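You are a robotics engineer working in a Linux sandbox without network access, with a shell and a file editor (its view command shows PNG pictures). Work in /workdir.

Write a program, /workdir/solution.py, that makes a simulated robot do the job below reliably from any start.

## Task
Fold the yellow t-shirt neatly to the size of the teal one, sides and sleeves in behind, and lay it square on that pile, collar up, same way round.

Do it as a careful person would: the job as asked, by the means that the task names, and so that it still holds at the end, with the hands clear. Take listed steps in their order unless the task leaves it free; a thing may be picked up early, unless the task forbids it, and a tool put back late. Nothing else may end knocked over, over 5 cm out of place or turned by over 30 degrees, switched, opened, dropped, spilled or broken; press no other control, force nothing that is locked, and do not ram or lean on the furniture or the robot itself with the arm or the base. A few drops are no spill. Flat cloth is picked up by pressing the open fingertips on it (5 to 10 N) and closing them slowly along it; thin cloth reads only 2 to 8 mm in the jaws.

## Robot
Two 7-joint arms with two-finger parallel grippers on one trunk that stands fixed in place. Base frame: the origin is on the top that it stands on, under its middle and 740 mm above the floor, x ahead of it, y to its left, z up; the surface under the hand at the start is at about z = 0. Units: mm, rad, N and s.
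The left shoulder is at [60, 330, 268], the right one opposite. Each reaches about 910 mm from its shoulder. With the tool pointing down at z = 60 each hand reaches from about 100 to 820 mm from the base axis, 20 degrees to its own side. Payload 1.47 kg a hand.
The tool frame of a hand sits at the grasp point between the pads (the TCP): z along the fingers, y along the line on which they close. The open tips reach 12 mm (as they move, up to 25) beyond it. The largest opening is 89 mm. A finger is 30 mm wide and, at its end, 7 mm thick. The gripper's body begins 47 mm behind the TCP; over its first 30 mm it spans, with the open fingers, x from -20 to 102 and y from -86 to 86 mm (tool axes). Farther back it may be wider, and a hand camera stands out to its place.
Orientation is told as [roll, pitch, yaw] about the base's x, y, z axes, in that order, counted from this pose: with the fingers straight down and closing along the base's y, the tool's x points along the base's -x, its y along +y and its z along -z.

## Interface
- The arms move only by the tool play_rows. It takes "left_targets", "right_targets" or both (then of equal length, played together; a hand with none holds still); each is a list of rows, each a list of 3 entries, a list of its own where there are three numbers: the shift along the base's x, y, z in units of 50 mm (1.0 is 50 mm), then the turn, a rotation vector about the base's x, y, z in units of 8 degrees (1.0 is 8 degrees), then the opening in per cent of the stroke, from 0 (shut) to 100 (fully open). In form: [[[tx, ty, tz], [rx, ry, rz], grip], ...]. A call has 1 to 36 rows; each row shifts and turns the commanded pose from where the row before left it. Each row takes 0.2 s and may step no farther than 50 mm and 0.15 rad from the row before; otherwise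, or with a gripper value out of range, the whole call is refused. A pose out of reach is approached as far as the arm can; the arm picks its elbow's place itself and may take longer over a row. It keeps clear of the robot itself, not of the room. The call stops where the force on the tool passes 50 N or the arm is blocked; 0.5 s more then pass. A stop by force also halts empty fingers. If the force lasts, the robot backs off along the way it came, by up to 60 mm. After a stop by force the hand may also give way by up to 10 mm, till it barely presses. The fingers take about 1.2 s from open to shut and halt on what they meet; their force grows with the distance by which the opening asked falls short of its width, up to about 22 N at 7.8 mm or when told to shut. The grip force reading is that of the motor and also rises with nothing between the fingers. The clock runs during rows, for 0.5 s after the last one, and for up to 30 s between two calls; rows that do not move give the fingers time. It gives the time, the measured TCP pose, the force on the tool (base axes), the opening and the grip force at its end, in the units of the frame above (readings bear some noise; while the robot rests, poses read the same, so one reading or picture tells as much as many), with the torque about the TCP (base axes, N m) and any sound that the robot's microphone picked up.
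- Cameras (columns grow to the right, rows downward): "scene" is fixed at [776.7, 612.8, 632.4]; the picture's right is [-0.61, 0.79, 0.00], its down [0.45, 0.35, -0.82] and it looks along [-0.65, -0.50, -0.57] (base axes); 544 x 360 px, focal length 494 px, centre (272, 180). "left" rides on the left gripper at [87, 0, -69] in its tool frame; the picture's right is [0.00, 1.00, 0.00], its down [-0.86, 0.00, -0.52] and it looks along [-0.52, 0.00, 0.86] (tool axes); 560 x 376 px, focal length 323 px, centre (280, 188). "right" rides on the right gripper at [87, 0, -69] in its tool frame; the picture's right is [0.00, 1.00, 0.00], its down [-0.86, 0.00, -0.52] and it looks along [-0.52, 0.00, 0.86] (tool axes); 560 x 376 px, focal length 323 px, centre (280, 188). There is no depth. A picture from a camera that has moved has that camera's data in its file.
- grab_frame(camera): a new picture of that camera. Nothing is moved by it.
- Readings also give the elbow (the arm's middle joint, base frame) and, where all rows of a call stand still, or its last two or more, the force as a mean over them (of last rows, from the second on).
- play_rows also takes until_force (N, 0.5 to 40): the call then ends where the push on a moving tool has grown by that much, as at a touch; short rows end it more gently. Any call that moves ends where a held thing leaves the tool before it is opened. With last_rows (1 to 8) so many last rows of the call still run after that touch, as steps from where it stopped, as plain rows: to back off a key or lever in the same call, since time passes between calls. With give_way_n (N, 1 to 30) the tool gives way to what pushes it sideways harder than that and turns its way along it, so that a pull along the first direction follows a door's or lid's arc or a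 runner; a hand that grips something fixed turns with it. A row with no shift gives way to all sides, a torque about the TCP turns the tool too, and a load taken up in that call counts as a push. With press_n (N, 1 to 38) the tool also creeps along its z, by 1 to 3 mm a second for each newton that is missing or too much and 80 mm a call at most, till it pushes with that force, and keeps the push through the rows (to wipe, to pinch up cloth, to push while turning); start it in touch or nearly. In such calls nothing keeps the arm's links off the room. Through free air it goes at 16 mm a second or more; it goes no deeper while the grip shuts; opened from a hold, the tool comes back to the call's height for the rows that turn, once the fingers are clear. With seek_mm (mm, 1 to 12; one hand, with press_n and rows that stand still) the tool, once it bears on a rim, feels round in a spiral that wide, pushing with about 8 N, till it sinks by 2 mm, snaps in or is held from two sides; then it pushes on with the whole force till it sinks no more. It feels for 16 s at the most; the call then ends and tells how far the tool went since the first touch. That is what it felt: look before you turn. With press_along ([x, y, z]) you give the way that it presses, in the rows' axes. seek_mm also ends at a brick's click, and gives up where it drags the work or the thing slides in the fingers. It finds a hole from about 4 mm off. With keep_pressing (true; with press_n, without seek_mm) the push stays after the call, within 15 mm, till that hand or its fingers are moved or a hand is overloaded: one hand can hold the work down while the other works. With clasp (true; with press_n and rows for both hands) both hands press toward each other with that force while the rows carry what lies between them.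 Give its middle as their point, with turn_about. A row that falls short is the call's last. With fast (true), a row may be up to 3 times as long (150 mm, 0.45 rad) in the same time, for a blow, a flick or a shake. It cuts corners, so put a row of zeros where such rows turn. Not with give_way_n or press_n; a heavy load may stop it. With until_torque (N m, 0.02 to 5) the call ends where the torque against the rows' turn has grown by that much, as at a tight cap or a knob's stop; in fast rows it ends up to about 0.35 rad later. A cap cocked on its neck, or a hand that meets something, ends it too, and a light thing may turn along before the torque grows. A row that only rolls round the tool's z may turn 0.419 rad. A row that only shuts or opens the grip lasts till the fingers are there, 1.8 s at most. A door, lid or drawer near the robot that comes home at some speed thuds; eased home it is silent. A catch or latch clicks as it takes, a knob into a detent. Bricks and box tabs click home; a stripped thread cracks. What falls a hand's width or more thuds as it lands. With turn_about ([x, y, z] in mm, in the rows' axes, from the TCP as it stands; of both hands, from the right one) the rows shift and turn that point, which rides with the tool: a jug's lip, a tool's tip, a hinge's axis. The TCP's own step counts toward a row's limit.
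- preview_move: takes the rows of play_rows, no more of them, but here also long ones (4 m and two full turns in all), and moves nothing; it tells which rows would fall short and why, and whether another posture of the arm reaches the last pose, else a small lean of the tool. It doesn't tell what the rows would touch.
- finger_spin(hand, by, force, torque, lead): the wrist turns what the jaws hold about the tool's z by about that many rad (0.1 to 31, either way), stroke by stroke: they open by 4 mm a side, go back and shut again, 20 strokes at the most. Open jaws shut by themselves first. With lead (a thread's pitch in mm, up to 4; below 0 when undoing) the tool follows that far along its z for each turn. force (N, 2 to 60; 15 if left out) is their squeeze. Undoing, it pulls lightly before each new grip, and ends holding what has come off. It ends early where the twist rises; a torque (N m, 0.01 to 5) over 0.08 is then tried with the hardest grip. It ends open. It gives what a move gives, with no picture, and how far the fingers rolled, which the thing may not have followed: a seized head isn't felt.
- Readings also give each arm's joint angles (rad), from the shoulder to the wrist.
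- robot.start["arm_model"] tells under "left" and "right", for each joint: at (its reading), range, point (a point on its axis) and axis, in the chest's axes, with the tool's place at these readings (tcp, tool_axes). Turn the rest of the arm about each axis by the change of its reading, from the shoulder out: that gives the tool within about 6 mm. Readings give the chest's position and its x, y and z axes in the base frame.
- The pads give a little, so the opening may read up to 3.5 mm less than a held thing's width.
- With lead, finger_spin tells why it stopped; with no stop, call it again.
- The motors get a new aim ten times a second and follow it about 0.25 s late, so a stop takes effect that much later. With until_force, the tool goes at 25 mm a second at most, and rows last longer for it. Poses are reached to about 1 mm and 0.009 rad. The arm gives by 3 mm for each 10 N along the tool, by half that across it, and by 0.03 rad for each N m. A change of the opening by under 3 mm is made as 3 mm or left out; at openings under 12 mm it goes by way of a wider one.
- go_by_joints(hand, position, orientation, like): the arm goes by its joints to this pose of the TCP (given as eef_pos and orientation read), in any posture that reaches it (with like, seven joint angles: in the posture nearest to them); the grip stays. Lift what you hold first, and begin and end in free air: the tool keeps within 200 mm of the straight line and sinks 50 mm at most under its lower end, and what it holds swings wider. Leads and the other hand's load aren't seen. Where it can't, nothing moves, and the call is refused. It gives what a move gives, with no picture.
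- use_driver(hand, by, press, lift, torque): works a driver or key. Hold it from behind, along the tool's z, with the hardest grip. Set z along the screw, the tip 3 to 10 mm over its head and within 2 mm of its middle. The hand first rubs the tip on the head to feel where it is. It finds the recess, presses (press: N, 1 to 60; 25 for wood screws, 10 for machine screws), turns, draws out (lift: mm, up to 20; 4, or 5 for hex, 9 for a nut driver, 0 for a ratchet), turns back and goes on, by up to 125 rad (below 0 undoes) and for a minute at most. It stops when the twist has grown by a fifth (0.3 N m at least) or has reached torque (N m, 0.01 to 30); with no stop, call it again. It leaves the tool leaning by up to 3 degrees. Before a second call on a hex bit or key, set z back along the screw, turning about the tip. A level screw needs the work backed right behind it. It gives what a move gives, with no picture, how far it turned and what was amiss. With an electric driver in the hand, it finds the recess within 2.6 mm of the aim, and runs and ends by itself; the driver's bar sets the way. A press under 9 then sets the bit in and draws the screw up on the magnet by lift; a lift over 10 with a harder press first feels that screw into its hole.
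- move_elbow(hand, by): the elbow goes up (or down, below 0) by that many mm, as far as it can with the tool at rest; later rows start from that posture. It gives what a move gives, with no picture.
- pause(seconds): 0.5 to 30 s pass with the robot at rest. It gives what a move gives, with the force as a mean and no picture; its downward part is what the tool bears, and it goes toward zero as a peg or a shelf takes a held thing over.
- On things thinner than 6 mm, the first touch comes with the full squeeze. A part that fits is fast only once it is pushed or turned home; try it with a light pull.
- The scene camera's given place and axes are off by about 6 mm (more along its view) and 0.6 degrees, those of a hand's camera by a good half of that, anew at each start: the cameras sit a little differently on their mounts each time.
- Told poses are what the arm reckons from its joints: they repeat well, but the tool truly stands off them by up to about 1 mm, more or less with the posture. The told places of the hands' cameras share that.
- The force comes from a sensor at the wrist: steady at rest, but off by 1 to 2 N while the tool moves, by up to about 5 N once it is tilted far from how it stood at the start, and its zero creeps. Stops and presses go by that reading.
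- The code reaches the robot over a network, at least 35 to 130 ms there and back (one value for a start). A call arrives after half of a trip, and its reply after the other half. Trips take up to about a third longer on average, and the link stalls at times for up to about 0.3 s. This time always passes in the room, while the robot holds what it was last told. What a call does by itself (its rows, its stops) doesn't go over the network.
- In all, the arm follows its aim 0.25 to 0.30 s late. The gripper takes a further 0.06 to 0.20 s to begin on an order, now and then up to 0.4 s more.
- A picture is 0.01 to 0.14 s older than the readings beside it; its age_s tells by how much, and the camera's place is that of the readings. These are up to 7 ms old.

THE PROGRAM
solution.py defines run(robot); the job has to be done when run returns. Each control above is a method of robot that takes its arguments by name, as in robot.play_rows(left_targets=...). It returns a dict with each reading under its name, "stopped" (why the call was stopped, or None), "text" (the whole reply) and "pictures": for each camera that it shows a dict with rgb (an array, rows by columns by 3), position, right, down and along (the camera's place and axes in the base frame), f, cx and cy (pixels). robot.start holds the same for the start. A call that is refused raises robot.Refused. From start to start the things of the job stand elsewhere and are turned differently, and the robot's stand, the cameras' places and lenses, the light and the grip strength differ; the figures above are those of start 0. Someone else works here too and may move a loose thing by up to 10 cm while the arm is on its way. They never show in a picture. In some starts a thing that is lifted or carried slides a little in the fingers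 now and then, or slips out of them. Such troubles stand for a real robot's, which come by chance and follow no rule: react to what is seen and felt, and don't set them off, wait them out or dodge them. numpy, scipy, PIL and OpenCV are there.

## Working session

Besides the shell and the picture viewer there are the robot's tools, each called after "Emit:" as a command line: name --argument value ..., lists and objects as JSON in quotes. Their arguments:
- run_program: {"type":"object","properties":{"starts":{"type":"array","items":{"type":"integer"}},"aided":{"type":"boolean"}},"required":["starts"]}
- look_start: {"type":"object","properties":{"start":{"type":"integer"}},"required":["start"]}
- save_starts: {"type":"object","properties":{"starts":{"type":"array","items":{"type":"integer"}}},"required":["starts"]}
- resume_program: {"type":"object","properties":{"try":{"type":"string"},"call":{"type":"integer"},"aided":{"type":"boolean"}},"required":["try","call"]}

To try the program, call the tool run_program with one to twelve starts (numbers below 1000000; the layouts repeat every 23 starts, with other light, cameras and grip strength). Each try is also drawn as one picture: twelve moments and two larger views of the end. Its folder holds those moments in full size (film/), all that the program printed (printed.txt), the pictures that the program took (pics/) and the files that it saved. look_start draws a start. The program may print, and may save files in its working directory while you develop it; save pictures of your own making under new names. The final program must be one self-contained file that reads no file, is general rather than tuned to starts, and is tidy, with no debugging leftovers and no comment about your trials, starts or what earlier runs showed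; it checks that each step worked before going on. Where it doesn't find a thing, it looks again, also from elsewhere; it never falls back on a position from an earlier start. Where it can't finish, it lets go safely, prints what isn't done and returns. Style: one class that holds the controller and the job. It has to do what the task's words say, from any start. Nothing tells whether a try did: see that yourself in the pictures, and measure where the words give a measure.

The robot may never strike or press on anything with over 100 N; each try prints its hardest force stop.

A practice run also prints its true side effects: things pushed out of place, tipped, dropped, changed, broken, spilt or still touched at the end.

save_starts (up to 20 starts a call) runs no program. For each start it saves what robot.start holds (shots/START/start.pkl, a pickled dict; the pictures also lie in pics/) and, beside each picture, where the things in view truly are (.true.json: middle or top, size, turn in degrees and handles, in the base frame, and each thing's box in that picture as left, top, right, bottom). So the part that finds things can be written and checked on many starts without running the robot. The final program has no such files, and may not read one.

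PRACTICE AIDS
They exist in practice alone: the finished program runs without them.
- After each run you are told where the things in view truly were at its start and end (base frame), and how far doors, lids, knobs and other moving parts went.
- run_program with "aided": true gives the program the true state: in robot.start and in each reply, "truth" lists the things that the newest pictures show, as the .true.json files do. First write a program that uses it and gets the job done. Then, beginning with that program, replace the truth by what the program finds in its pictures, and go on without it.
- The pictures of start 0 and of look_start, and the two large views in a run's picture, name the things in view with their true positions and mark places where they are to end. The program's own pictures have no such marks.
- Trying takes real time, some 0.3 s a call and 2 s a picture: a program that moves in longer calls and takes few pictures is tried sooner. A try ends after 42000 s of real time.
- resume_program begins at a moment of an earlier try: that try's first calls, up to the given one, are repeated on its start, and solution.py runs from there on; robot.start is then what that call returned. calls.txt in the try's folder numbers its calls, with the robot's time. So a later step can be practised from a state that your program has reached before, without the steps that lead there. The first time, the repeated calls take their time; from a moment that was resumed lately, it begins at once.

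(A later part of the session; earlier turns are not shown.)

```bash
cd /workdir; cat sim/mock.py; cat t_rec.py; cat sheet.py; ls runs | tr '\n' ' '
```

```text
"""Dev-only stand-in for the robot: kinematics, crude contacts, single-layer cloth, simple pictures."""
import pickle, json, os, sys, time, numpy as np, cv2
from scipy.spatial.transform import Rotation as Rot
import cloth as CL
DOWN = np.diag([-1., 1, -1]); HANDS = ('left', 'right')
# table angle, front, left; heap; pile x, y, yaw
LAY = [(0,594,826,306,346,184,638,84),(0,542,466,243,-49,367,271,97),(0,726,1236,199,34,312,-186,-68),(0,726,1236,225,75,304,-201,-64),
 (0,922,430,464,-140,765,-205,2),(-45,534,670,268,-6,575,128,61),(0,490,980,196,563,232,785,108),(-45,438,662,217,-10,394,234,17),
 (-45,490,714,318,-33,569,172,24),(-45,546,670,307,-45,475,235,47),(-45,538,962,514,243,758,391,48),(0,586,980,298,454,393,777,86),
 (-45,488,616,210,34,384,165,49),(-45,538,966,498,171,775,325,28),(0,690,865,407,448,443,637,72),(-45,490,962,483,151,652,505,50),
 (-45,538,874,521,102,675,235,50),(-45,490,718,250,57,493,236,48),(0,742,474,494,-40,511,227,103),(0,738,482,467,-49,349,222,83),
 (0,738,470,456,-63,392,281,68),(-45,542,670,310,-70,458,259,56),(0,494,518,221,-8,277,266,90)]
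def tipz(w): return np.interp(w, [0, 22, 44, 62, 89], [24.1, 24.7, 23.3, 20, 12])
def cross(a, b): return np.array([a[1]*b[2]-a[2]*b[1], a[2]*b[0]-a[0]*b[2], a[0]*b[1]-a[1]*b[0]])
def rv(w): return cv2.Rodrigues(np.asarray(w, float))[0]
def lg(R): return cv2.Rodrigues(R)[0].ravel()
class Arm:
    def __init__(s, m):
        s.q0 = np.array(m['at']); s.lim = np.array(m['range']); s.pt = np.array(m['point']) + [0, 0, 268]; s.ax = np.array(m['axis'])
        s.tcp = np.array(m['tcp']) + [0, 0, 268]; s.R0 = rv(lg(np.array(m['tool_axes']).T @ DOWN)) @ DOWN
    def fk(s, q):
        R, t, P, A = np.eye(3), np.zeros(3), [], []
        for k in range(7):
            P.append(R @ s.pt[k] + t); A.append(R @ s.ax[k]); r = rv(s.ax[k] * (q[k] - s.q0[k]))
            t = t + R @ (s.pt[k] - r @ s.pt[k]); R = R @ r
        return R @ s.tcp + t, R @ s.R0, np.array(P), np.array(A)
    def ik(s, q, p, R):
        for it in range(25):
            x, Rx, P, A = s.fk(q); e = np.r_[(p - x) / 300, lg(R @ Rx.T)]
            if it and np.linalg.norm(e) < 1e-3: break
            J = np.vstack([np.cross(A, x - P).T / 300, A.T]); Ji = J.T @ np.linalg.inv(J @ J.T + 1e-3 * np.eye(6))
            z = np.zeros(7); z[2] = -q[2] * .3 if it < 3 else 0
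            d = Ji @ e + z - Ji @ (J @ z); q = np.clip(q + d / max(1, abs(d).max() / .25), s.lim[:, 0], s.lim[:, 1])
        return q, np.linalg.norm(e[:3]) * 300, np.linalg.norm(e[3:])
    def balls(s, q, w):
        x, R, P, A = s.fk(q); out = []
        for a, b, r, n in ((P[0] * [1, 1, 0], P[0], 58, 5), (P[0], P[3], 55, 6), (P[3], P[5], 48, 8), (P[5], P[6], 48, 3), (P[6], x - R[:, 2] * 95, 46, 4)):
            out += [(*p, r) for p in np.linspace(a, b, n)]
        out += [(*(x + R @ o), r) for o, r in (((87, 0, -69), 24), ((0, w / 2 + 18, -45), 22), ((0, -w / 2 - 18, -45), 22), ((0, w / 2, 0), 14), ((0, -w / 2, 0), 14))]
        return np.array(out)
MAST = np.array([(0, 0, 20, 48), (20, 0, 75, 36)] + [(0 - .12 * (z - 100), 0, z, 22) for z in range(110, 700, 35)], float)
def gap(a, b): return (np.linalg.norm(a[:, None, :3] - b[None, :, :3], axis=2) - a[:, None, 3] - b[None, :, 3]).min()
BOXV = np.array([(x, y, z) for x in (-1, 1) for y in (-1, 1) for z in (-1, 1)], float)
BOXT = np.array([(0,1,3),(0,3,2),(4,6,7),(4,7,5),(0,4,5),(0,5,1),(2,3,7),(2,7,6),(0,2,6),(0,6,4),(1,5,7),(1,7,3)])
WOOD = cv2.GaussianBlur(np.random.default_rng(0).normal(0, .22, (1000, 2000)).astype(np.float32), (0, 0), 40, sigmaY=1.5) * 2
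class Mock:
    class Refused(Exception): pass
    def __init__(s, start, out, slips=0.0, flat=None, c=None):
        s.rng = np.random.default_rng(start); s.out = out; s.slips = slips; lay = LAY[start % 23]
        st = pickle.load(open(f'/workdir/shots/{start % 23}/start.pkl', 'rb')); s.model = st['arm_model']
        s.arm = {h: Arm(s.model[h]) for h in HANDS}; s.q = {h: np.array(st[h + '_joint angles']) for h in HANDS}
        s.p, s.R = {}, {}
        for h in HANDS: s.p[h], s.R[h] = s.arm[h].fk(s.q[h])[:2]
        s.aim = {h: (s.p[h].copy(), s.R[h].copy()) for h in HANDS}
        s.w = {h: 89. for h in HANDS}; s.g = {h: 100. for h in HANDS}; s.held = {h: None for h in HANDS}; s.stuck = {h: None for h in HANDS}
        s.force = {h: np.zeros(3) for h in HANDS}; s.floor = {h: None for h in HANDS}
        s.scene = {k: v for k, v in st['pictures']['scene'].items() if k != 'rgb'}
        a = np.radians(lay[0]); s.tu, s.tv = np.array([np.cos(a), np.sin(a)]), np.array([-np.sin(a), np.cos(a)])
        s.th = (825, 410) if start % 23 == 4 else (410, 825); s.tc = s.tu * (lay[1] - s.th[0]) + s.tv * (lay[2] - s.th[1])
        s.pile = np.array(lay[5:7], float); s.pyaw = np.radians(lay[7]); s.pu = np.array([np.cos(s.pyaw), np.sin(s.pyaw)]); s.pv = np.array([s.pu[1], -s.pu[0]])
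        s.c = c = CL.Cloth(c=c or s.rng.uniform(17, 23))
        c.O = np.array([[*s.tc, *s.tu, *s.th, -20, 20, 3, .45], [*s.pile, *s.pu, 94, 114, 11, 31, 9, .7], [0, 0, 1, 0, 45, 45, 0, 265, 44, .3],
                        [60, 330, 1, 0, 58, 58, 0, 265, 57, .3], [60, -330, 1, 0, 58, 58, 0, 265, 57, .3], [0, 0, 1, 0, 4000, 4000, -790, 50, 3, .5]], float)
        s.t = 0.; s.awake = 1.; s.active = 0.; s.calls = 0; s.film = []; s.warn = []; s.previews = 0
        s.err = {k: (rv(s.rng.normal(0, .005, 3)), s.rng.normal(0, 2.5, 3), s.rng.uniform(.85, 1.1) * s.rng.uniform(.95, 1.05, 3)) for k in (*HANDS, 'scene')}
        if flat is None: s.heap(np.array(lay[3:5], float))
        else:
            x, y, a, face = flat; a = np.radians(a); v = np.array([np.cos(a), np.sin(a)]); u = np.array([v[1], -v[0]]) * face
            c.X[:, :2] = [x, y] + np.outer(c.uv[:, 0], u) + np.outer(c.uv[:, 1] - 218, v); c.X[:, 2] = 2.1
        s.start = s.reply(None); s.start['arm_model'] = s.model
    def heap(s, at):
        c = s.c; f = f'/tmp/heap{s.rng.integers(40)}.npy'; turn = s.rng.uniform(0, 6.28)
        if not os.path.exists(f):
            r = np.random.default_rng(int(f[9:-4])); O = c.O; c.O = np.array([[0, 0, 1, 0, 3000, 3000, -50, 50, 3, .5]], float)
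            c.X[:, :2] = c.uv; c.X[:, 2] = 2
            for rep in range(2):
                k = r.integers(c.n); c.W[k] = 0; x0 = c.X[k].copy(); d = r.normal(0, 30, 2)
                for j in range(260): c.G[k] = x0 + [*(d * np.sin(j / 14)), np.interp(j, [0, 110, 140, 260], [0, 540, 540, 70]), 0]; c.step()
                c.W[k] = 1
                for j in range(40): c.step()
            np.save(f, c.X); c.O = O
        X = np.load(f); X[:, :2] -= (X[:, :2].min(0) + X[:, :2].max(0)) / 2
        for k in range(300):
            Y = X.copy(); Y[:, :3] = X[:, :3] @ rv([0, 0, turn + k]).T; Y[:, :2] += at + s.rng.normal(0, k / 2, 2); P = Y[:, :2]
            on = (abs((P - s.pile) @ s.pu) < 97) & (abs((P - s.pile) @ s.pv) < 117)
            if not on.any() and min(np.linalg.norm(P - o, axis=1).min() for o in ((0, 0), (60, 330), (60, -330))) > 66: break
        c.X[:] = Y; c.U[:] = 0
        for j in range(25): c.step()
    def surface(s, p):
        d = p[:2] - s.pile
        if abs(d @ s.pu) < 97 and abs(d @ s.pv) < 117: return 42.
        d = p[:2] - s.tc
        return 0. if abs(d @ s.tu) < s.th[0] and abs(d @ s.tv) < s.th[1] else -740.
    def tips(s, h):
        w = s.w[h] / 2 + 3.5
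        return [s.p[h] + s.R[h] @ [0, k * w, tipz(s.w[h])] for k in (-1, 1)]
    def under(s, h, tip):
        y = s.R[h][:2, 1] / (np.linalg.norm(s.R[h][:2, 1]) + 1e-9); d = s.c.X[:, :2] - tip[:2]
        return np.nonzero((abs(d @ y) < 6.5) & (abs(d @ [-y[1], y[0]]) < 17) & (s.c.X[:, 2] < tip[2] + 45) & (s.c.X[:, 2] > tip[2] - 45))[0]
    def depth(s, h):
        T = s.tips(h); lean = 15 * abs(s.R[h][2, 0])
        if min(t[2] for t in T) > 85: return [-50, -50]
        return [s.surface(t) + (len(s.under(h, t)) / 3.5 * 1.5 if s.held[h] is None else 3) - t[2] + lean for t in T]
    def tick(s, kw):
        c = s.c; s.t += .02; c.W[:] = 1; c.A[:, :3] = (0, 0, -9810); stop = None
        for h in HANDS:
            p, R = s.aim[h]; s.p[h] = s.p[h] + (p - s.p[h]) * .22; s.R[h] = rv(lg(R @ s.R[h].T) * .22) @ s.R[h]
            want = s.g[h] * .89; w0 = s.w[h]; s.w[h] += np.clip(want - w0, -1.48, 1.48)
            D = s.depth(h); dep = max(D); s.force[h] = np.array([0, 0, max(dep, 0) * 3.3])
            if kw.get('press_n') and h in kw['hands']:
                dz = np.clip((dep * 3.3 - kw['press_n']) * .04, -.35, .6); s.aim[h][0][2] += dz; s.p[h][2] += dz
            if s.force[h][2] > 50: stop = f'the force on the {h} tool passed 50 N'
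            L = (c.X[:, :3] - s.p[h]) @ s.R[h]; tz = tipz(s.w[h])
            if s.held[h] is not None:
                ids, loc, hw = s.held[h]; s.w[h] = max(s.w[h], hw)
                if s.w[h] > hw + 5: s.held[h] = None
                elif s.slips and s.p[h][2] > 80 and s.rng.random() < s.slips * .02:
                    s.held[h] = None; s.w[h] = 0; stop = f'the held thing left the {h} tool'; s.warn.append(f'{s.t:.0f} slip')
                else: c.W[ids] = 0; c.G[ids, :3] = s.p[h] + loc @ s.R[h].T + [0, 0, max(dep, 0)]; s.awake = 1.
                continue
            T = s.tips(h)
            if dep > .3:
                if s.stuck[h] is None:
                    s.stuck[h] = [(i, c.X[i, :3] - t * [1, 1, 0]) for t in T for i in [s.under(h, t)]]
                for (i, off), t, d in zip(s.stuck[h], T, D):
                    if d > -3 and len(i):
                        z0 = s.surface(t) + 2; off[:, 2] -= np.minimum((off[:, 2] - z0).clip(0) * .05, 1) * (off[:, 2].max() - z0 > len(i) / 3.5 * 4)
                        c.W[i] = 0; c.G[i, :3] = t * [1, 1, 0] + off; s.awake = 1.
            else: s.stuck[h] = None
            if s.w[h] < w0 or (want < 2 and s.w[h] > 0):
                jaw = (abs(L[:, 0]) < 17) & (abs(L[:, 1]) < w0 / 2 + 2) & (L[:, 2] > -30) & (L[:, 2] < tz + 10) & (c.W > 0)
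                if s.w[h] < 6 and dep > 0: jaw |= (c.W == 0) & (np.linalg.norm(L - [0, 0, tz], axis=1) < 20)
                if jaw.any():
                    s.awake = 1.; c.A[jaw, 2] = 90000 if dep > -2 else -9810; lim = max(s.w[h] / 2, 2)
                    c.X[jaw, :3] += np.outer(L[jaw, 1].clip(-lim, lim) - L[jaw, 1], s.R[h][:, 1])
                    hw = 5 + min(jaw.sum(), 40) * .35
                    if s.w[h] < hw:
                        ids = np.nonzero(jaw | ((c.W == 0) & (np.linalg.norm(L - [0, 0, tz], axis=1) < 24)))[0]
                        s.held[h] = (ids, (c.X[ids, :3] - s.p[h] - [0, 0, max(dep, 0)]) @ s.R[h], hw); s.stuck[h] = None; s.w[h] = hw
        if all(s.held[h] is not None for h in HANDS):
            a, b = s.held['left'][0], s.held['right'][0]
            over = (np.linalg.norm(c.X[a][:, None] - c.X[b], axis=2) - np.linalg.norm(c.uv[a][:, None] - c.uv[b], axis=2)).max()
            d = s.p['left'] - s.p['right']; d /= np.linalg.norm(d); F = max(over + 8, 0) * .35
            s.force['left'] -= d * F; s.force['right'] += d * F
            if over > 45: s.held['left'] = None; s.w['left'] = 0; stop = 'the held thing left the left tool'; s.warn.append(f'{s.t:.0f} torn out')
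        if s.awake > 0:
            c.step(); s.active += .02; s.awake = .6 if abs(c.U).max() > 60 and s.awake < .6 else s.awake - .02
            if s.awake <= 0: c.U[:] = 0
        if s.awake > 0 and round(s.t / .02) % 40 == 0 and s.out: s.snap()
        return stop
    def check(s, rows, kw, long=False):
        json.dumps([rows, kw]); n = {len(v) for v in rows.values()}
        if len(n) != 1 or not 1 <= min(n) <= 36: raise s.Refused('rows')
        k = 3 if kw.get('fast') else 1
        for h, v in rows.items():
            for d, w, g in v:
                if not 0 <= g <= 100 or not np.isfinite(d + w).all(): raise s.Refused('grip')
                if not long and (np.linalg.norm(d) > k + 1e-9 or np.linalg.norm(w) * 8 > k * 8.59): raise s.Refused('row too long')
        if long and max(sum(np.linalg.norm(r[0]) for r in v) for v in rows.values()) > 80: raise s.Refused('over 4 m')
        return min(n)
    def trouble(s, q, miss):
        for h in HANDS:
            if h in miss and (miss[h][0] > 3 or miss[h][1] > .03): return f'{h}: stretched or joint at its end {np.round(q[h], 2).tolist()} short by {miss[h][0]:.0f} mm'
        B = {h: s.arm[h].balls(q[h], s.w[h]) for h in HANDS}
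        if gap(B['left'], B['right']) < 12: return 'the arm would meet the other arm'
        for h in HANDS:
            if gap(B[h][5:], MAST) < 12: return f"{h}: the arm would meet the robot's body"
            if gap(B[h][-10:], B[h][:5]) < 12: return f"{h}: the arm would meet its own base"
    def preview_move(s, left_targets=None, right_targets=None):
        rows = {h: v for h, v in zip(HANDS, (left_targets, right_targets)) if v is not None}; n = s.check(rows, {}, True); s.previews += 1
        q = dict(s.q); aim = {h: (s.p[h], s.R[h]) for h in HANDS}; s.t += .1
        for k in range(n):
            m = int(max(max(np.linalg.norm(v[k][0]) / 1.5, np.linalg.norm(v[k][1]) / 3) for v in rows.values())) + 1
            for j in range(m):
                miss = {}
                for h, v in rows.items():
                    aim[h] = (aim[h][0] + np.array(v[k][0]) * 50 / m, rv(np.radians(v[k][1]) * 8 / m) @ aim[h][1]); q[h], *miss[h] = s.arm[h].ik(q[h], *aim[h])
                t = s.trouble(q, miss)
                if t: return dict(text=f'would fall short: row {k + 1} ({t})', stopped=None)
        return dict(text='every row is in reach', stopped=None)
    def play_rows(s, left_targets=None, right_targets=None, **kw):
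        rows = {h: v for h, v in zip(HANDS, (left_targets, right_targets)) if v is not None}; n = s.check(rows, kw); kw['hands'] = list(rows); stop = None
        f0 = {h: s.force[h].copy() for h in HANDS}
        for k in range(n):
            q, miss, goal = dict(s.q), {}, {}
            for h, v in rows.items():
                goal[h] = (np.array(v[k][0]) * 50., np.radians(v[k][1]) * 8)
                q[h], *miss[h] = s.arm[h].ik(q[h], s.aim[h][0] + goal[h][0], rv(goal[h][1]) @ s.aim[h][1])
            t = s.trouble(q, miss)
            if t: s.warn.append(f'{s.t:.0f} {t} {np.round(s.p["left"])} {np.round(s.p["right"])}'); stop = 'blocked: ' + t; break
            s.q = q; m = 10; far = max(np.linalg.norm(g[0]) for g in goal.values())
            if kw.get('until_force'): m = max(10, int(far / .5))
            if far == 0 and not any(g[1].any() for g in goal.values()):
                m = max(10, int(max(abs(v[k][2] - s.g[h]) * .89 for h, v in rows.items()) / 1.48))
            for h, v in rows.items(): s.g[h] = v[k][2]
            for j in range(m):
                for h in rows: s.aim[h] = (s.aim[h][0] + goal[h][0] / m, rv(goal[h][1] / m) @ s.aim[h][1])
                stop = s.tick(kw)
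                if kw.get('until_force') and not stop:
                    for h in rows:
                        if goal[h][0].any() and np.linalg.norm(s.force[h] - f0[h]) > kw['until_force']:
                            stop = f'stopped in row {k + 1} ({h} hand): the force on the tool changed by as much as asked'
                if stop: break
            if stop:
                if '50 N' in stop: s.warn.append(f'{s.t:.0f} {stop}')
                for h in rows: s.aim[h] = (s.p[h] + [0, 0, 15 * ('50 N' in stop)], s.R[h])
                break
        for j in range(25): s.tick(kw)
        return s.reply(stop)
    def pause(s, seconds):
        for j in range(int(seconds / .02)): s.tick({})
        return s.reply(None)
    def reply(s, stop):
        s.calls += 1; r = dict(stopped=stop, text=stop or '', time=round(s.t, 1), pictures={})
        for h in HANDS:
            r[h + '_eef_pos'] = np.round(s.p[h], 1).tolist(); r[h + '_orientation'] = np.round(Rot.from_matrix(s.R[h] @ DOWN).as_euler('xyz'), 3).tolist()
            r[h + '_contact_force'] = np.round(s.force[h], 1).tolist(); r[h + '_gripper_width'] = round(float(s.w[h] * (.7 if s.held[h] else 1)), 1)
            r[h + '_grasp_force'] = 20. if s.g[h] < 3 else 0.; r[h + '_joint angles'] = np.round(s.q[h], 3).tolist()
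        return r
    def render(s, cam, size, skip=None):
        w, hh = size; u, v = np.meshgrid(np.arange(w) + .5, np.arange(hh) + .5)
        d = (cam['along'] + ((u - cam['cx']) / cam['f'])[..., None] * cam['right'] + ((v - cam['cy']) / cam['f'])[..., None] * cam['down']).astype(np.float32)
        dz = np.minimum(d[..., 2], -1e-3); Z = -cam['position'][2] / dz; P = cam['position'][:2] + d[..., :2] * Z[..., None] - s.tc
        a, b = P @ s.tu, P @ s.tv; on = (abs(a) < s.th[0]) & (abs(b) < s.th[1])
        im = np.where(on[..., None], np.float32([205, 158, 100]) * (1 + WOOD[(a + 500).astype(int) % 1000, (b + 1000).astype(int) % 2000])[..., None], np.float32([140, 105, 58])); Z = np.where(on, Z, 1e8)
        V, T, C = [], [], []
        def box(c, R, half, col): T.append(BOXT + 8 * len(V)); V.append(c + (BOXV * half) @ R.T); C.extend([np.array(col) * k for k in np.repeat([.8, .85, .7, .75, .9, 1], 2)])
        def rod(a, b, r, col):
            z = (b - a) / np.linalg.norm(b - a); x = cross(z, np.array([.01, 1, .02])); x /= np.linalg.norm(x)
            for q in np.linspace(a, b, 7)[1::2]: box(q, np.c_[x, cross(z, x), z], (r, r, np.linalg.norm(b - a) / 6), col)
        Rp = np.array([[*s.pu, 0], [*s.pv, 0], [0, 0, 1]]).T
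        box(np.r_[s.pile + s.pv * 8, 10], Rp, (94, 108, 10), (200, 195, 180)); box(np.r_[s.pile + s.pv * 10, 31], Rp, (94, 104, 10.9), (35, 115, 100)); box(np.r_[s.pile - s.pv * 100, 31], Rp, (52, 14, 10.9), (35, 115, 100))
        rod(np.array([0, 0, 0.]), np.array([0, 0, 90.]), 42, (60, 60, 65)); rod(np.array([10, 0, 90.]), np.array([-50, 0, 700.]), 16, (70, 70, 85))
        for h in HANDS:
            x, R, Pj, A = s.arm[h].fk(s.q[h]); x, R = s.p[h], s.R[h]
            for a_, b_, r in ((Pj[0] * [1, 1, 0], Pj[0], 48), (Pj[0], Pj[3], 42), (Pj[3], Pj[5], 36), (Pj[5], Pj[6], 36)) + (() if h == skip else ((Pj[6], x - R[:, 2] * 60, 38),)): skip == 'arms' or rod(a_, b_, r, (225, 215, 195))
            for k in (-1, 1) * int(skip != 'arms' or x[2] < s.c.X[:, 2].max() + 120): box(x + R @ [0, k * (s.w[h] / 2 + 4), tipz(s.w[h]) - 32], R, (15, 4, 32), (25, 23, 22))
            if h != skip != 'arms': box(x + R @ [87, 0, -75], R, (14, 18, 14), (25, 23, 22))
        Zb, ID, _ = CL.draw(cam, np.vstack(V), np.vstack(T), size); m = Zb < Z; im[m] = np.array(C)[ID[m]]; Z = np.minimum(Z, Zb)
        m &= (ID == 22) | (ID == 23); Q = cam['position'][:2] + d[m][:, :2] * Zb[m][:, None] - s.pile
        im[m] = CL.TEX[2, (Q @ s.pv + 114).astype(int).clip(0, 449), (Q @ s.pu + 260).astype(int).clip(0, 519)]
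        Zc, m, col = CL.shade(s.c, cam, size); k = Zc[m] < Z[m]; m[m] = k; im[m] = col[k]
        return im
    def grab_frame(s, camera):
        s.t += .1
        if camera == 'scene': cam = dict(s.scene); size = (544, 360)
        else:
            R = s.R[camera]; size = (560, 376)
            cam = dict(position=s.p[camera] + R @ [87, 0, -69], right=R[:, 1].copy(), down=R @ [-.857, 0, -.515], along=R @ [-.515, 0, .857], f=323., cx=280., cy=188.)
        E, t, gain = s.err[camera]; true = dict(cam, position=cam['position'] + t, **{k: E @ cam[k] for k in ('right', 'down', 'along')})
        im = cv2.GaussianBlur(s.render(true, size, camera), (0, 0), .7) * gain + s.rng.normal(0, 2, (size[1], size[0], 3))
        cam['rgb'] = im.clip(0, 255).astype(np.uint8); r = s.reply(None); r['pictures'] = {camera: cam}
        cv2.imwrite(f'pic{s.t:05.0f}{camera[0]}.jpg', cam['rgb'][..., ::-1])
        return r
    def snap(s):
        al = np.array([-.62, 0, -.785]); m = s.c.X[:, :3].mean(0) * [.5, .7, 0] + [170, 0, 90]
        cam = dict(position=m - al * 1300, along=al, right=np.array([0, 1., 0]), down=cross(al, np.array([0, 1., 0])), f=390., cx=130., cy=100.)
        im = s.render(cam, (260, 200)).clip(0, 255).astype(np.uint8); cv2.putText(im, f'{s.t:.0f}', (2, 12), 0, .45, (255, 255, 255), 1); s.film.append(im)
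    def verdict(s):
        c = s.c; d = c.X[:, :2] - s.pile; u, v = d @ s.pu, d @ s.pv; k = c.at(0, 10); sun = c.at(0, 140)
        near = np.linalg.norm(c.X[:, :2] - c.X[sun, :2], axis=1) < 10
        cam = dict(position=np.r_[s.pile, 5000.], right=np.r_[s.pu, 0], down=np.r_[s.pv, 0], along=np.array([0, 0, -1.]), f=4950., cx=200, cy=200)
        Z, m, col = CL.shade(c, cam, (400, 400)); red = int(((col[:, 0] > 2 * col[:, 1])).sum())
        e = np.array([u.min() + 94, u.max() - 94, v.min() + 114, v.max() - 114])
        ok = abs(e).max() < 25 and abs(e[1] - e[0]) < 25 and abs(e[3] - e[2]) < 25 and red > 1200 and abs(u[k]) < 25 and v[k] < -75 and m.sum() > .82 * np.ptp(u) * np.ptp(v)
        return bool(ok), dict(edges=e.round().tolist(), neck=[round(u[k]), round(v[k] + 114)], top=round(c.X[:, 2].max()), red=red, fill=round(float(m.sum() / np.ptp(u) / np.ptp(v)), 2))
def run(start, src='/workdir/dev.py', film=True, env={}, **kw):
    out = f'/tmp/mock/start{start}'; os.makedirs(out, exist_ok=True); os.chdir(out); os.system('rm -f *.png *.txt *.npz *.jpg')
    t0 = time.time(); m = Mock(start, out if film else None, **kw); g = dict(__name__='solution')
    import contextlib, traceback
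    with open('printed.txt', 'w') as f, contextlib.redirect_stdout(f):
        try:
            exec(compile(open(src).read(), src, 'exec'), g); g.update(env); g['run'](m)
        except BaseException: traceback.print_exc(file=f); m.warn.append('CRASH ' + traceback.format_exc()[-400:])
    m.snap(); F = m.film
    for i in range(0, len(F), 49):
        G = F[i:i + 49]; G += [F[0] * 0] * (-len(G) % 7)
        cv2.imwrite(f'film{i // 49}.png', np.vstack([np.hstack(G[j:j + 7]) for j in range(0, len(G), 7)])[..., ::-1])
    ok, v = m.verdict(); last = open('printed.txt').read().strip().split('\n')[-1][:90]
    return f'{start} L{start % 23} {"OK  " if ok else "FAIL"} t={m.t:.0f} act={m.active:.0f} prev={m.previews} wall={time.time() - t0:.0f} {v} | {last} | {m.warn[:3]}'
def _one(a): return run(a[0], **a[1])
if __name__ == '__main__':
    from multiprocessing import Pool
    cv2.setNumThreads(1); kw = eval('dict(' + (sys.argv[2] if len(sys.argv) > 2 else '') + ')')
    with Pool(2) as p:
        for line in p.imap_unordered(_one, [(s, kw) for s in eval(sys.argv[1])]): print(line, flush=True)
import glob, re, pickle, numpy as np, cv2, viz, sys
exec(open('main.py').read())
class R:
    start = pickle.load(open('shots/20/start.pkl','rb'))
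    def grab_frame(s, camera): return dict(pictures={camera: s.shot})
ims=[]
for d in sorted(glob.glob('runs/006_*')):
    r=R(); j=ShirtFolder(r); j.edges=[(1,738),(1j,470)]
    L=open(d+'/log.txt').read()
    m=re.findall(r'laid stop=.*\n +left \[([-\d.]+), ([-\d.]+).*\n +right \[([-\d.]+), ([-\d.]+)',L)
    if not m: continue
    m=list(map(float,m[-1])); ends=[complex(*m[:2]),complex(*m[2:])]
    r.shot=viz.load(sorted(glob.glob(d+'/pics/*right.png'))[-1]); P=[j.picture('right',3.)]
    v=j.interpret(P)
    if (morph(v.cloth,cv2.MORPH_DILATE,16)&~v.seen).any():
        r.shot=viz.load(sorted(glob.glob(d+'/pics/*left.png'))[-1]); P.append(j.picture('left',3.)); v=j.interpret(P)
    score,frame,agree=j.recognise(v,ends)
    hems,sl=([j.landmark(v,frame,flank(w,s),ends) for s in (1,-1)] for w in (HEM,SLEEVE))
    im=(sum(p[0]*p[1][...,None] for p in P)/np.maximum(sum(1*p[1] for p in P),1)[...,None]).clip(0,255).astype(np.uint8)
    im=cv2.resize(im,None,fx=2,fy=2)
    def dots(z,c,s=0):
        for a,b in zip(*cells(np.atleast_1d(z))): cv2.circle(im,(2*int(b),2*int(a)),s,c,-1)
    dots(v.rim,(255,255,255),1); dots(frame.world(trace(PATTERN,8.)),(0,0,255),2); dots(np.array(ends),(255,0,255),5)
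    for g,c in zip(hems+sl,[(255,0,0)]*2+[(0,160,0)]*2):
        if g: dots(g.edge-g.out*np.arange(0,35,3),c,3)
    a,b=cells(v.rim.mean()); im=np.pad(im,((320,320),(320,320),(0,0)))[2*a:2*a+640,2*b:2*b+640].copy()
    cv2.putText(im,f'{d[14:]} {score:.0f} front {j.front_shows(v,frame)}',(5,25),0,.9,(255,0,0),2); ims.append(im)
viz.sheet(ims,4,'/tmp/s.png',(450,450))
import sys, cv2, numpy as np
def sheet(files, out, cols=4, w=480):
    ims=[]
    for f in files:
        im=cv2.imread(f); im=cv2.resize(im,(w,int(im.shape[0]*w/im.shape[1])),interpolation=cv2.INTER_AREA)
        cv2.putText(im,'/'.join(f.split('/')[-2:])[-28:],(3,im.shape[0]-6),0,.45,(255,255,255),1); ims.append(im)
    h=max(i.shape[0] for i in ims); ims=[np.pad(i,((0,h-i.shape[0]),(0,0),(0,0))) for i in ims]
    cols=min(cols,len(ims)); ims+=[ims[0]*0]*(-len(ims)%cols)
    cv2.imwrite(out,np.vstack([np.hstack(ims[i:i+cols]) for i in range(0,len(ims),cols)]))
if __name__=='__main__': sheet(sys.argv[3:],'/tmp/s.png',int(sys.argv[1]),int(sys.argv[2]))
002_start1 004_start20 005_start0 005_start1 005_start10 005_start11 005_start12 005_start2 005_start22 005_start3 005_start4 005_start5 005_start6 005_start7 006_start112 006_start135 006_start158 006_start181 006_start20 006_start204 006_start227 006_start250 006_start273 006_start43 006_start66 006_start89 007_start12 007_start13 007_start14 007_start15 007_start16 007_start17 007_start18 007_start19 007_start20 007_start21 007_start8 007_start9 008_start0 008_start10 008_start11 008_start13 008_start14 008_start15 008_start16 008_start18 008_start19 008_start2 008_start20 008_start3 009_start0 009_start11 009_start18 009_start19 009_start20 
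```

```bash
cd /workdir; for d in runs/008_start*; do echo == $d; grep -E "^NOTE|variant" $d/log.txt | cut -c1-170; done | head -220
```

```text
== runs/008_start0
variant HALF_END -1
variant HALF_ARC 0.42
variant STACK (1,)
variant PACKET_WIPE 1.0
variant ARC 0.25
variant MISFIT 150.0
NOTE 1 spread score=-2172.0 hems=[0.0, 0.0] sleeves=[0.0, 0.0] front=0.0 flat=0.0 ends=[] at (448+199j) 70
NOTE 2 drawn score=469.94 ends=[(499.98+273.99j), (385-181.67j)]
NOTE 3 spread score=772.0 hems=[1.0, 1.0] sleeves=[0.0, 1.0] front=1.0 flat=0.0 ends=[(201.35-65.11j), (278.43-504.01j)] at (131-59j) -58
NOTE 4 drawn score=482.29 ends=[(358.13+278j), (341.43-204j)]
NOTE 5 spread score=544.0 hems=[1.0, 1.0] sleeves=[0.0, 0.0] front=0.0 flat=0.0 ends=[(200.04-58.73j), (279.47-511.24j)] at (190-508j) 73
NOTE 6 spread score=192.0 hems=[0.0, 0.0] sleeves=[0.0, 0.0] front=0.0 flat=0.0 ends=[(178.1+141.73j), (181.45-144.22j)] at (81+25j) -4
NOTE 7 drawn score=483.65 ends=[(493.57+265.65j), (304.35-179.45j)]
NOTE 8 spread score=504.0 hems=[1.0, 0.0] sleeves=[1.0, 1.0] front=0.0 flat=0.0 ends=[(200.71-58.73j), (279.69-510.95j)] at (484-370j) 151
NOTE 9 spread score=760.0 hems=[1.0, 1.0] sleeves=[1.0, 1.0] front=1.0 flat=0.0 ends=[(165.18-85.12j), (165.15-544.85j)] at (23-317j) -3
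NOTE 10 spread score=432.0 hems=[1.0, 1.0] sleeves=[0.0, 0.0] front=0.0 flat=0.0 ends=[(179.28+141.2j), (178.75-139.48j)] at (579+16j) -180
NOTE 11 spread score=564.0 hems=[1.0, 1.0] sleeves=[0.0, 0.0] front=0.0 flat=0.0 ends=[(179.77+142.5j), (180.05-141.98j)] at (576+41j) -176
NOTE 12 spread score=600.0 hems=[1.0, 1.0] sleeves=[0.0, 0.0] front=0.0 flat=0.0 ends=[(179.82+141.52j), (179.25-142.38j)] at (591-6j) 179
NOTE 13 spread score=600.0 hems=[1.0, 1.0] sleeves=[0.0, 0.0] front=0.0 flat=0.0 ends=[(178.72+142.45j), (178.77-143.1j)] at (591+1j) -180
NOTE 14 hitch no clear way for the arms 
NOTE 15 hitch no clear way for the arms 
NOTE 16 hitch no clear way for the arms 
NOTE 17 end 
== runs/008_start10
variant HALF_END -1
variant HALF_ARC 0.18
variant STACK (1,)
variant PACKET_GRASP (32.0, 52.0)
variant ARC 0.42
variant MISFIT 150.0
NOTE 1 spread score=-2656.0 hems=[0.0, 0.0] sleeves=[0.0, 0.0] front=0.0 flat=0.0 ends=[] at (394+143j) -4
NOTE 2 drawn score=464.36 ends=[(688.42+101.37j), (262.67-84j)]
NOTE 3 drawn score=473.13 ends=[(355.38-287.86j), (389.98+184j)]
NOTE 4 hitch the fingers caught no cloth 
NOTE 5 spread score=-1912.0 hems=[0.0, 0.0] sleeves=[0.0, 0.0] front=0.0 flat=0.0 ends=[] at (519-315j) 106
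NOTE 6 drawn score=482.59 ends=[(361.11-292.74j), (421.97+186j)]
NOTE 7 spread score=240.0 hems=[0.0, 0.0] sleeves=[0.0, 0.0] front=0.0 flat=0.0 ends=[(340.31+315.7j), (260.61-135.63j)] at (165+300j) -59
NOTE 8 drawn score=493.76 ends=[(354.78-301.74j), (350.85+192j)]
NOTE 9 spread score=396.0 hems=[0.0, 0.0] sleeves=[0.0, 0.0] front=0.0 flat=0.0 ends=[(340.8+320.16j), (259.32-140.35j)] at (456+247j) -145
NOTE 10 drawn score=481.34 ends=[(362.02-284.67j), (336.6+196j)]
NOTE 11 spread score=348.0 hems=[0.0, 0.0] sleeves=[0.0, 0.0] front=0.0 flat=0.0 ends=[(338.83+315.81j), (259.86-135.56j)] at (92-32j) 26
NOTE 12 drawn score=472.72 ends=[(361.12-279.63j), (419.63+189.46j)]
NOTE 13 spread score=480.0 hems=[0.0, 1.0] sleeves=[0.0, 1.0] front=0.0 flat=0.0 ends=[(339.01+310.23j), (259.92-130.79j)] at (484+256j) -139
NOTE 14 drawn score=492.66 ends=[(362.11-291.33j), (286.44+195.48j)]
NOTE 15 spread score=680.0 hems=[0.0, 1.0] sleeves=[1.0, 1.0] front=0.0 flat=0.0 ends=[(340.23+320.16j), (259.11-140.97j)] at (545+186j) -152
NOTE 16 end 
== runs/008_start11
variant HALF_END 1
variant STACK (1,)
variant PACKET_GRASP (32.0, 52.0)
variant SIDE_GRASP (15.0, 30.0)
variant HALF_WIPE 0.0
variant MISFIT 150.0
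NOTE 1 spread score=-2400.0 hems=[0.0, 0.0] sleeves=[0.0, 0.0] front=0.0 flat=0.0 ends=[] at (224+307j) 20
NOTE 2 drawn score=421.99 ends=[(500.69+260.87j), (340.16-129.39j)]
NOTE 3 drawn score=416.14 ends=[(355.82+268j), (397.96-146j)]
NOTE 4 drawn score=461.92 ends=[(357.82+294.55j), (431.76-161.41j)]
NOTE 5 spread score=312.0 hems=[0.0, 0.0] sleeves=[0.0, 0.0] front=0.0 flat=0.0 ends=[(201.1-69.19j), (276.92-499.35j)] at (78-506j) 45
NOTE 6 drawn score=441.73 ends=[(358.5+272j), (419.51-165.5j)]
NOTE 7 drawn score=390.89 ends=[(358.35+262j), (492.04-105.32j)]
NOTE 8 drawn score=424.64 ends=[(358.05-263.98j), (340.94+160.31j)]
NOTE 9 spread score=92.0 hems=[0.0, 0.0] sleeves=[0.0, 0.0] front=0.0 flat=0.0 ends=[(171.97-52.13j), (310.64-428.17j)] at (425-54j) -116
NOTE 10 drawn score=457.35 ends=[(368.32+283.33j), (376.15-173.95j)]
NOTE 11 drawn score=464.36 ends=[(356.19+276j), (454.52-177.83j)]
NOTE 12 spread score=688.0 hems=[1.0, 1.0] sleeves=[1.0, 1.0] front=0.0 flat=0.0 ends=[(202.31-67.79j), (277.69-502.2j)] at (122-280j) 6
NOTE 13 spread score=396.0 hems=[0.0, 0.0] sleeves=[0.0, 0.0] front=0.0 flat=0.0 ends=[(180.14-73.49j), (446.23-165.66j)] at (476+253j) -112
NOTE 14 hitch the fingers caught no cloth 
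NOTE 15 spread score=660.0 hems=[1.0, 1.0] sleeves=[0.0, 0.0] front=1.0 flat=1.0 ends=[] at (467+259j) -110
NOTE 16 spread score=428.0 hems=[1.0, 1.0] sleeves=[0.0, 0.0] front=0.0 flat=0.0 ends=[(178.71+142.92j), (183.12-141.32j)] at (588+27j) -176
NOTE 17 spread score=508.0 hems=[1.0, 1.0] sleeves=[0.0, 1.0] front=0.0 flat=0.0 ends=[(179.68+142.05j), (180.07-142.54j)] at (581+31j) -176
NOTE 18 spread score=628.0 hems=[1.0, 1.0] sleeves=[0.0, 1.0] front=0.0 flat=1.0 ends=[(180.4+142.2j), (179.29-141.85j)] at (584+25j) -177
NOTE 19 end 
== runs/008_start13
variant HALF_END 1
variant STACK (1,)
variant PACKET_WIPE 1.0
variant SIDE_GRASP (26.0, 42.0)
variant HALF_ARC 0.22
variant MISFIT 150.0
NOTE 1 spread score=-2288.0 hems=[0.0, 0.0] sleeves=[0.0, 0.0] front=0.0 flat=0.0 ends=[] at (450-38j) 12
NOTE 2 drawn score=458.15 ends=[(679.72+93.43j), (242.67-44j)]
NOTE 3 drawn score=496.02 ends=[(357.8-269.4j), (290.27+222j)]
NOTE 4 spread score=376.0 hems=[0.0, 0.0] sleeves=[0.0, 0.0] front=0.0 flat=0.0 ends=[(338.22+311.88j), (260.76-131.25j)] at (446+252j) -141
NOTE 5 drawn score=515.59 ends=[(355.03-276.65j), (300.01+236j)]
NOTE 6 spread score=340.0 hems=[0.0, 0.0] sleeves=[0.0, 0.0] front=0.0 flat=0.0 ends=[(340.38+330.34j), (260.44-119.31j)] at (436+281j) -139
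NOTE 7 drawn score=501.03 ends=[(365.93-269.93j), (332.67+230j)]
NOTE 8 spread score=572.0 hems=[0.0, 1.0] sleeves=[0.0, 1.0] front=0.0 flat=0.0 ends=[(340.73+320.01j), (259.68-139.96j)] at (432+241j) -135
NOTE 9 drawn score=516.08 ends=[(361.05-274.38j), (319.23+240j)]
NOTE 10 spread score=376.0 hems=[0.0, 0.0] sleeves=[0.0, 0.0] front=0.0 flat=0.0 ends=[(340.71+339.67j), (258.16-129.08j)] at (449+272j) -138
NOTE 11 drawn score=509.33 ends=[(364.42-277.33j), (365.7+232j)]
NOTE 12 spread score=368.0 hems=[0.0, 0.0] sleeves=[0.0, 0.0] front=0.0 flat=0.0 ends=[(341.36+324.72j), (258.07-144.11j)] at (424+263j) -132
NOTE 13 drawn score=514.88 ends=[(361.65-272.44j), (340.36+242j)]
NOTE 14 spread score=584.0 hems=[0.0, 1.0] sleeves=[0.0, 1.0] front=0.0 flat=0.0 ends=[(342.68+343.76j), (258.23-132.86j)] at (445+208j) -137
NOTE 15 end 
== runs/008_start14
variant HALF_END 1
variant STACK (1,)
variant PACKET_GRASP (60.0, 80.0)
variant PACKET_WIPE 1.0
variant SCAN [(400+200j), (560+150j)]
variant MISFIT 150.0
NOTE 1 spread score=-2164.0 hems=[0.0, 0.0] sleeves=[0.0, 0.0] front=0.0 flat=0.0 ends=[] at (439+246j) 34
NOTE 2 drawn score=446.4 ends=[(504.79+274.81j), (373.97-151.99j)]
NOTE 3 drawn score=465.19 ends=[(357.04+272.69j), (507.06-167.65j)]
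NOTE 4 spread score=324.0 hems=[0.0, 0.0] sleeves=[0.0, 0.0] front=0.0 flat=0.0 ends=[(434.38+251.65j), (586.15-162.26j)] at (477-105j) 68
NOTE 5 drawn score=476.39 ends=[(493.72+265.43j), (423.08-205.69j)]
NOTE 6 spread score=372.0 hems=[0.0, 0.0] sleeves=[0.0, 0.0] front=0.0 flat=0.0 ends=[(594.63+206.65j), (516.82-237.9j)] at (428-186j) 48
NOTE 7 drawn score=481.26 ends=[(494.93+280.05j), (423.74-195.91j)]
NOTE 8 spread score=368.0 hems=[0.0, 0.0] sleeves=[0.0, 0.0] front=0.0 flat=0.0 ends=[(594.77+224.86j), (516.39-225.48j)] at (412-158j) 42
NOTE 9 drawn score=464.16 ends=[(502.64+274.91j), (315.3-149.77j)]
NOTE 10 drawn score=477.52 ends=[(349.18-318.79j), (434.23+151.1j)]
NOTE 11 hitch stopped in row 3 (left hand): the arm was blocked (upper arm on the robot's body); the commanded pose is now the measured one 
NOTE 12 spread score=-2052.0 hems=[0.0, 0.0] sleeves=[0.0, 0.0] front=0.0 flat=0.0 ends=[] at (756-207j) 173
NOTE 13 hitch stopped in row 1 (left hand): the arm was blocked; the commanded pose is now the measured one 
NOTE 14 spread score=-2060.0 hems=[0.0, 0.0] sleeves=[0.0, 0.0] front=0.0 flat=0.0 ends=[] at (756-209j) 173
NOTE 15 hitch stopped in row 2 (left hand): the arm was blocked; the commanded pose is now the measured one 
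NOTE 16 spread score=-2052.0 hems=[0.0, 0.0] sleeves=[0.0, 0.0] front=0.0 flat=0.0 ends=[] at (756-209j) 173
NOTE 17 hitch stopped in row 1 (left hand): the arm was blocked; the commanded pose is now the measured one 
NOTE 18 spread score=-2048.0 hems=[0.0, 0.0] sleeves=[0.0, 0.0] front=0.0 flat=0.0 ends=[] at (756-208j) 173
NOTE 19 drawn score=482.19 ends=[(505.11+263.33j), (248.26-144.75j)]
NOTE 20 spread score=372.0 hems=[0.0, 0.0] sleeves=[0.0, 0.0] front=0.0 flat=0.0 ends=[(414.78+318.87j), (185.98-76.93j)] at (304-108j) 102
NOTE 21 drawn score=475.67 ends=[(511.06+274.62j), (284.11-143.41j)]
NOTE 22 spread score=208.0 hems=[0.0, 0.0] sleeves=[0.0, 0.0] front=0.0 flat=0.0 ends=[(595.27+206.49j), (517.12-237.37j)] at (618+200j) -85
NOTE 23 end 
== runs/008_start15
variant HALF_END 1
variant STACK (1,)
variant END 1
variant PACKET_GRASP (60.0, 80.0)
variant SIDE_GRASP (26.0, 42.0)
variant MISFIT 150.0
NOTE 1 spread score=-1824.0 hems=[0.0, 0.0] sleeves=[0.0, 0.0] front=0.0 flat=0.0 ends=[] at (365-25j) -9
NOTE 2 drawn score=442.76 ends=[(505.13+287.62j), (325.8-117.2j)]
NOTE 3 drawn score=452.63 ends=[(329.88-267.96j), (274.99+181.33j)]
NOTE 4 spread score=376.0 hems=[0.0, 0.0] sleeves=[0.0, 0.0] front=0.0 flat=0.0 ends=[(343.66+337.26j), (196.7-66.01j)] at (346+348j) -128
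NOTE 5 drawn score=474.03 ends=[(319.18-235.06j), (372.18+236j)]
NOTE 6 spread score=240.0 hems=[0.0, 0.0] sleeves=[0.0, 0.0] front=0.0 flat=0.0 ends=[(348.13+347.33j), (193.8-76.36j)] at (387+338j) -138
NOTE 7 drawn score=474.81 ends=[(318.26-263.33j), (245.71+205.9j)]
NOTE 8 spread score=300.0 hems=[0.0, 0.0] sleeves=[0.0, 0.0] front=0.0 flat=0.0 ends=[(347.73+346.31j), (193.67-74.94j)] at (133+344j) -68
NOTE 9 drawn score=487.13 ends=[(504.35+287.1j), (296.82-153.61j)]
NOTE 10 spread score=304.0 hems=[0.0, 0.0] sleeves=[0.0, 0.0] front=0.0 flat=0.0 ends=[(346.81+346.5j), (194.45-75.09j)] at (139+410j) -61
NOTE 11 drawn score=484.63 ends=[(503.36+281.76j), (272.61-144.4j)]
NOTE 12 spread score=452.0 hems=[1.0, 1.0] sleeves=[0.0, 0.0] front=0.0 flat=0.0 ends=[(347.97+346.69j), (193.71-76.8j)] at (120+380j) -54
NOTE 13 spread score=312.0 hems=[0.0, 0.0] sleeves=[0.0, 0.0] front=0.0 flat=0.0 ends=[(696.92+291.15j), (650.1+10.71j)] at (542-57j) 87
NOTE 14 drawn score=484.21 ends=[(502.01+280j), (406.13-194.62j)]
NOTE 15 end 
== runs/008_start16
variant HALF_END -1
variant HEM_GRASP (36.0, 52.0)
variant STACK (1,)
variant PRESS 9.0
variant MISFIT 150.0
NOTE 1 spread score=-1520.0 hems=[0.0, 0.0] sleeves=[0.0, 0.0] front=0.0 flat=0.0 ends=[] at (459-88j) 7
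NOTE 2 drawn score=442.76 ends=[(442.38+299.87j), (342.27-131.42j)]
NOTE 3 drawn score=474.11 ends=[(360.41-292j), (350+182j)]
NOTE 4 spread score=256.0 hems=[0.0, 0.0] sleeves=[0.0, 0.0] front=0.0 flat=0.0 ends=[(412.57+298.19j), (187.79-88.65j)] at (-5+87j) 0
NOTE 5 drawn score=464.99 ends=[(445.55+290j), (365.21-168j)]
NOTE 6 drawn score=495.67 ends=[(359.96-290j), (400.66+204j)]
NOTE 7 spread score=572.0 hems=[1.0, 0.0] sleeves=[1.0, 1.0] front=1.0 flat=0.0 ends=[(432.5+308.96j), (197.08-98.73j)] at (447-99j) 113
NOTE 8 spread score=776.0 hems=[1.0, 1.0] sleeves=[1.0, 1.0] front=1.0 flat=0.0 ends=[(699.73+435.96j), (619.76-16.71j)] at (788+186j) 169
NOTE 9 spread score=624.0 hems=[1.0, 1.0] sleeves=[0.0, 1.0] front=0.0 flat=0.0 ends=[(569.06+139.5j), (569.65-143.15j)] at (165-22j) 3
NOTE 10 spread score=576.0 hems=[1.0, 1.0] sleeves=[0.0, 0.0] front=0.0 flat=0.0 ends=[(568.57+141.57j), (568.15-141.05j)] at (173-28j) 2
NOTE 11 spread score=512.0 hems=[1.0, 1.0] sleeves=[0.0, 0.0] front=0.0 flat=0.0 ends=[(568.45+140.88j), (568.76-141.33j)] at (167-18j) 1
NOTE 12 spread score=524.0 hems=[1.0, 1.0] sleeves=[0.0, 0.0] front=0.0 flat=0.0 ends=[(568.9+139.23j), (568.3-140.83j)] at (176-5j) -0
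NOTE 13 spread score=512.0 hems=[1.0, 1.0] sleeves=[0.0, 0.0] front=0.0 flat=0.0 ends=[(568.41+139.15j), (567.73-139.57j)] at (184-46j) 6
NOTE 14 spread score=484.0 hems=[0.0, 1.0] sleeves=[0.0, 0.0] front=0.0 flat=0.0 ends=[(567.86+139.4j), (568.9-139.67j)] at (207-67j) 11
NOTE 15 end 
== runs/008_start18
variant HALF_END 1
variant STACK (2, 1)
variant SCAN [400, 600]
variant MISFIT 150.0
NOTE 1 spread score=-1516.0 hems=[0.0, 0.0] sleeves=[0.0, 0.0] front=0.0 flat=0.0 ends=[] at (605-221j) 55
NOTE 2 drawn score=435.15 ends=[(651.11-178.33j), (264.99+22.32j)]
NOTE 3 drawn score=503.55 ends=[(323.47+396.84j), (238.4-99.47j)]
NOTE 4 spread score=708.0 hems=[1.0, 0.0] sleeves=[1.0, 1.0] front=1.0 flat=0.0 ends=[(257.8+130.3j), (341.21-341.02j)] at (551-201j) 152
NOTE 5 spread score=840.0 hems=[1.0, 1.0] sleeves=[1.0, 1.0] front=0.0 flat=0.0 ends=[(245.21+32.93j), (325.66-421.71j)] at (160-228j) 11
NOTE 6 spread score=580.0 hems=[1.0, 1.0] sleeves=[0.0, 0.0] front=0.0 flat=0.0 ends=[(658.38+81.02j), (658.21-201.25j)] at (257-73j) 1
NOTE 7 spread score=520.0 hems=[1.0, 1.0] sleeves=[0.0, 0.0] front=0.0 flat=0.0 ends=[(659.05+80.28j), (658.63-201.17j)] at (267-89j) 3
NOTE 8 spread score=352.0 hems=[0.0, 0.0] sleeves=[0.0, 0.0] front=0.0 flat=0.0 ends=[(658.95+80.72j), (657.66-199.57j)] at (271-71j) 0
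NOTE 9 drawn score=515.62 ends=[(338.79+401.74j), (246.9-105.63j)]
NOTE 10 spread score=636.0 hems=[1.0, 0.0] sleeves=[1.0, 1.0] front=1.0 flat=0.0 ends=[(257.94+121.74j), (342.5-362.65j)] at (545-213j) 152
NOTE 11 spread score=820.0 hems=[1.0, 1.0] sleeves=[1.0, 1.0] front=0.0 flat=0.0 ends=[(245.09+30.87j), (325.56-420.75j)] at (162-230j) 11
NOTE 12 spread score=516.0 hems=[1.0, 1.0] sleeves=[0.0, 0.0] front=0.0 flat=0.0 ends=[(657.08+80.35j), (658.18-201.58j)] at (254-73j) 0
NOTE 13 spread score=504.0 hems=[1.0, 1.0] sleeves=[0.0, 0.0] front=0.0 flat=0.0 ends=[(657.92+80.65j), (658.51-200.45j)] at (266-79j) 2
NOTE 14 spread score=496.0 hems=[1.0, 1.0] sleeves=[0.0, 0.0] front=0.0 flat=0.0 ends=[(658.25+79.42j), (658.36-199.9j)] at (263-80j) 2
NOTE 15 end 
== runs/008_start19
variant HALF_END -1
variant HALF_ARC 0.18
variant STACK (2, 1)
variant ARC 0.25
variant MISFIT 150.0
NOTE 1 spread score=-1892.0 hems=[0.0, 0.0] sleeves=[0.0, 0.0] front=0.0 flat=0.0 ends=[] at (540-245j) 47
NOTE 2 drawn score=450.11 ends=[(653.82-220.55j), (249.51-22.74j)]
NOTE 3 drawn score=501.62 ends=[(657.11+222.23j), (272.67-100j)]
NOTE 4 spread score=332.0 hems=[0.0, 0.0] sleeves=[0.0, 0.0] front=0.0 flat=0.0 ends=[(611.75+284.69j), (199.09+44.47j)] at (158+250j) -12
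NOTE 5 drawn score=515.43 ends=[(654+216.85j), (210.38-45.57j)]
NOTE 6 spread score=380.0 hems=[0.0, 0.0] sleeves=[0.0, 0.0] front=0.0 flat=0.0 ends=[(617.25+286.29j), (192+42.6j)] at (174+283j) -17
NOTE 7 drawn score=483.69 ends=[(654.34+219.49j), (322.18-132.12j)]
NOTE 8 spread score=508.0 hems=[1.0, 1.0] sleeves=[1.0, 0.0] front=0.0 flat=0.0 ends=[(602.78+263.25j), (208.18+36.53j)] at (165+207j) -7
NOTE 9 spread score=52.0 hems=[0.0, 0.0] sleeves=[0.0, 0.0] front=0.0 flat=0.0 ends=[(211.54-102.78j), (475.92-198.36j)] at (268-45j) -85
NOTE 10 drawn score=512.77 ends=[(650.11+170.83j), (208.38-89.57j)]
NOTE 11 spread score=740.0 hems=[0.0, 1.0] sleeves=[1.0, 1.0] front=0.0 flat=0.0 ends=[(616.71+287.74j), (193.39+42.65j)] at (639+51j) 161
NOTE 12 spread score=752.0 hems=[1.0, 1.0] sleeves=[1.0, 1.0] front=0.0 flat=0.0 ends=[(230.17-12.7j), (310.68-466.75j)] at (119-270j) 9
NOTE 13 spread score=448.0 hems=[1.0, 1.0] sleeves=[1.0, 1.0] front=0.0 flat=0.0 ends=[(211.47-102.34j), (475.8-196.91j)] at (455+222j) -107
NOTE 14 end 
== runs/008_start2
variant HALF_END 1
variant STACK (1,)
variant TOGETHER False
variant MISFIT 150.0
NOTE 1 spread score=-2864.0 hems=[0.0, 0.0] sleeves=[0.0, 0.0] front=0.0 flat=0.0 ends=[] at (250+193j) -153
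NOTE 2 drawn score=437.17 ends=[(650+251.33j), (290.45+2.66j)]
NOTE 3 drawn score=479.32 ends=[(641.08+242.38j), (227.03+0.9j)]
NOTE 4 spread score=340.0 hems=[0.0, 0.0] sleeves=[0.0, 0.0] front=0.0 flat=0.0 ends=[(491.14+369.03j), (199.7+22.61j)] at (43+188j) 4
NOTE 5 drawn score=479.37 ends=[(668+253.14j), (218.3+87.1j)]
NOTE 6 spread score=336.0 hems=[0.0, 0.0] sleeves=[0.0, 0.0] front=0.0 flat=0.0 ends=[(491.83+368.85j), (198.91+20.8j)] at (31+187j) -3
NOTE 7 drawn score=479.12 ends=[(640.81+240.78j), (226.1+0.85j)]
```

```bash
cd /workdir; python3 sheet.py 5 380 runs/008_start0/note{10,12}.png runs/008_start11/note{13,16,18}.png runs/008_start16/note{09,10,13}.png runs/008_start18/note{06,07,12,13}.png runs/008_start19/note{09,13}.png runs/008_start15/note13.png
```

```text
(no output)
```

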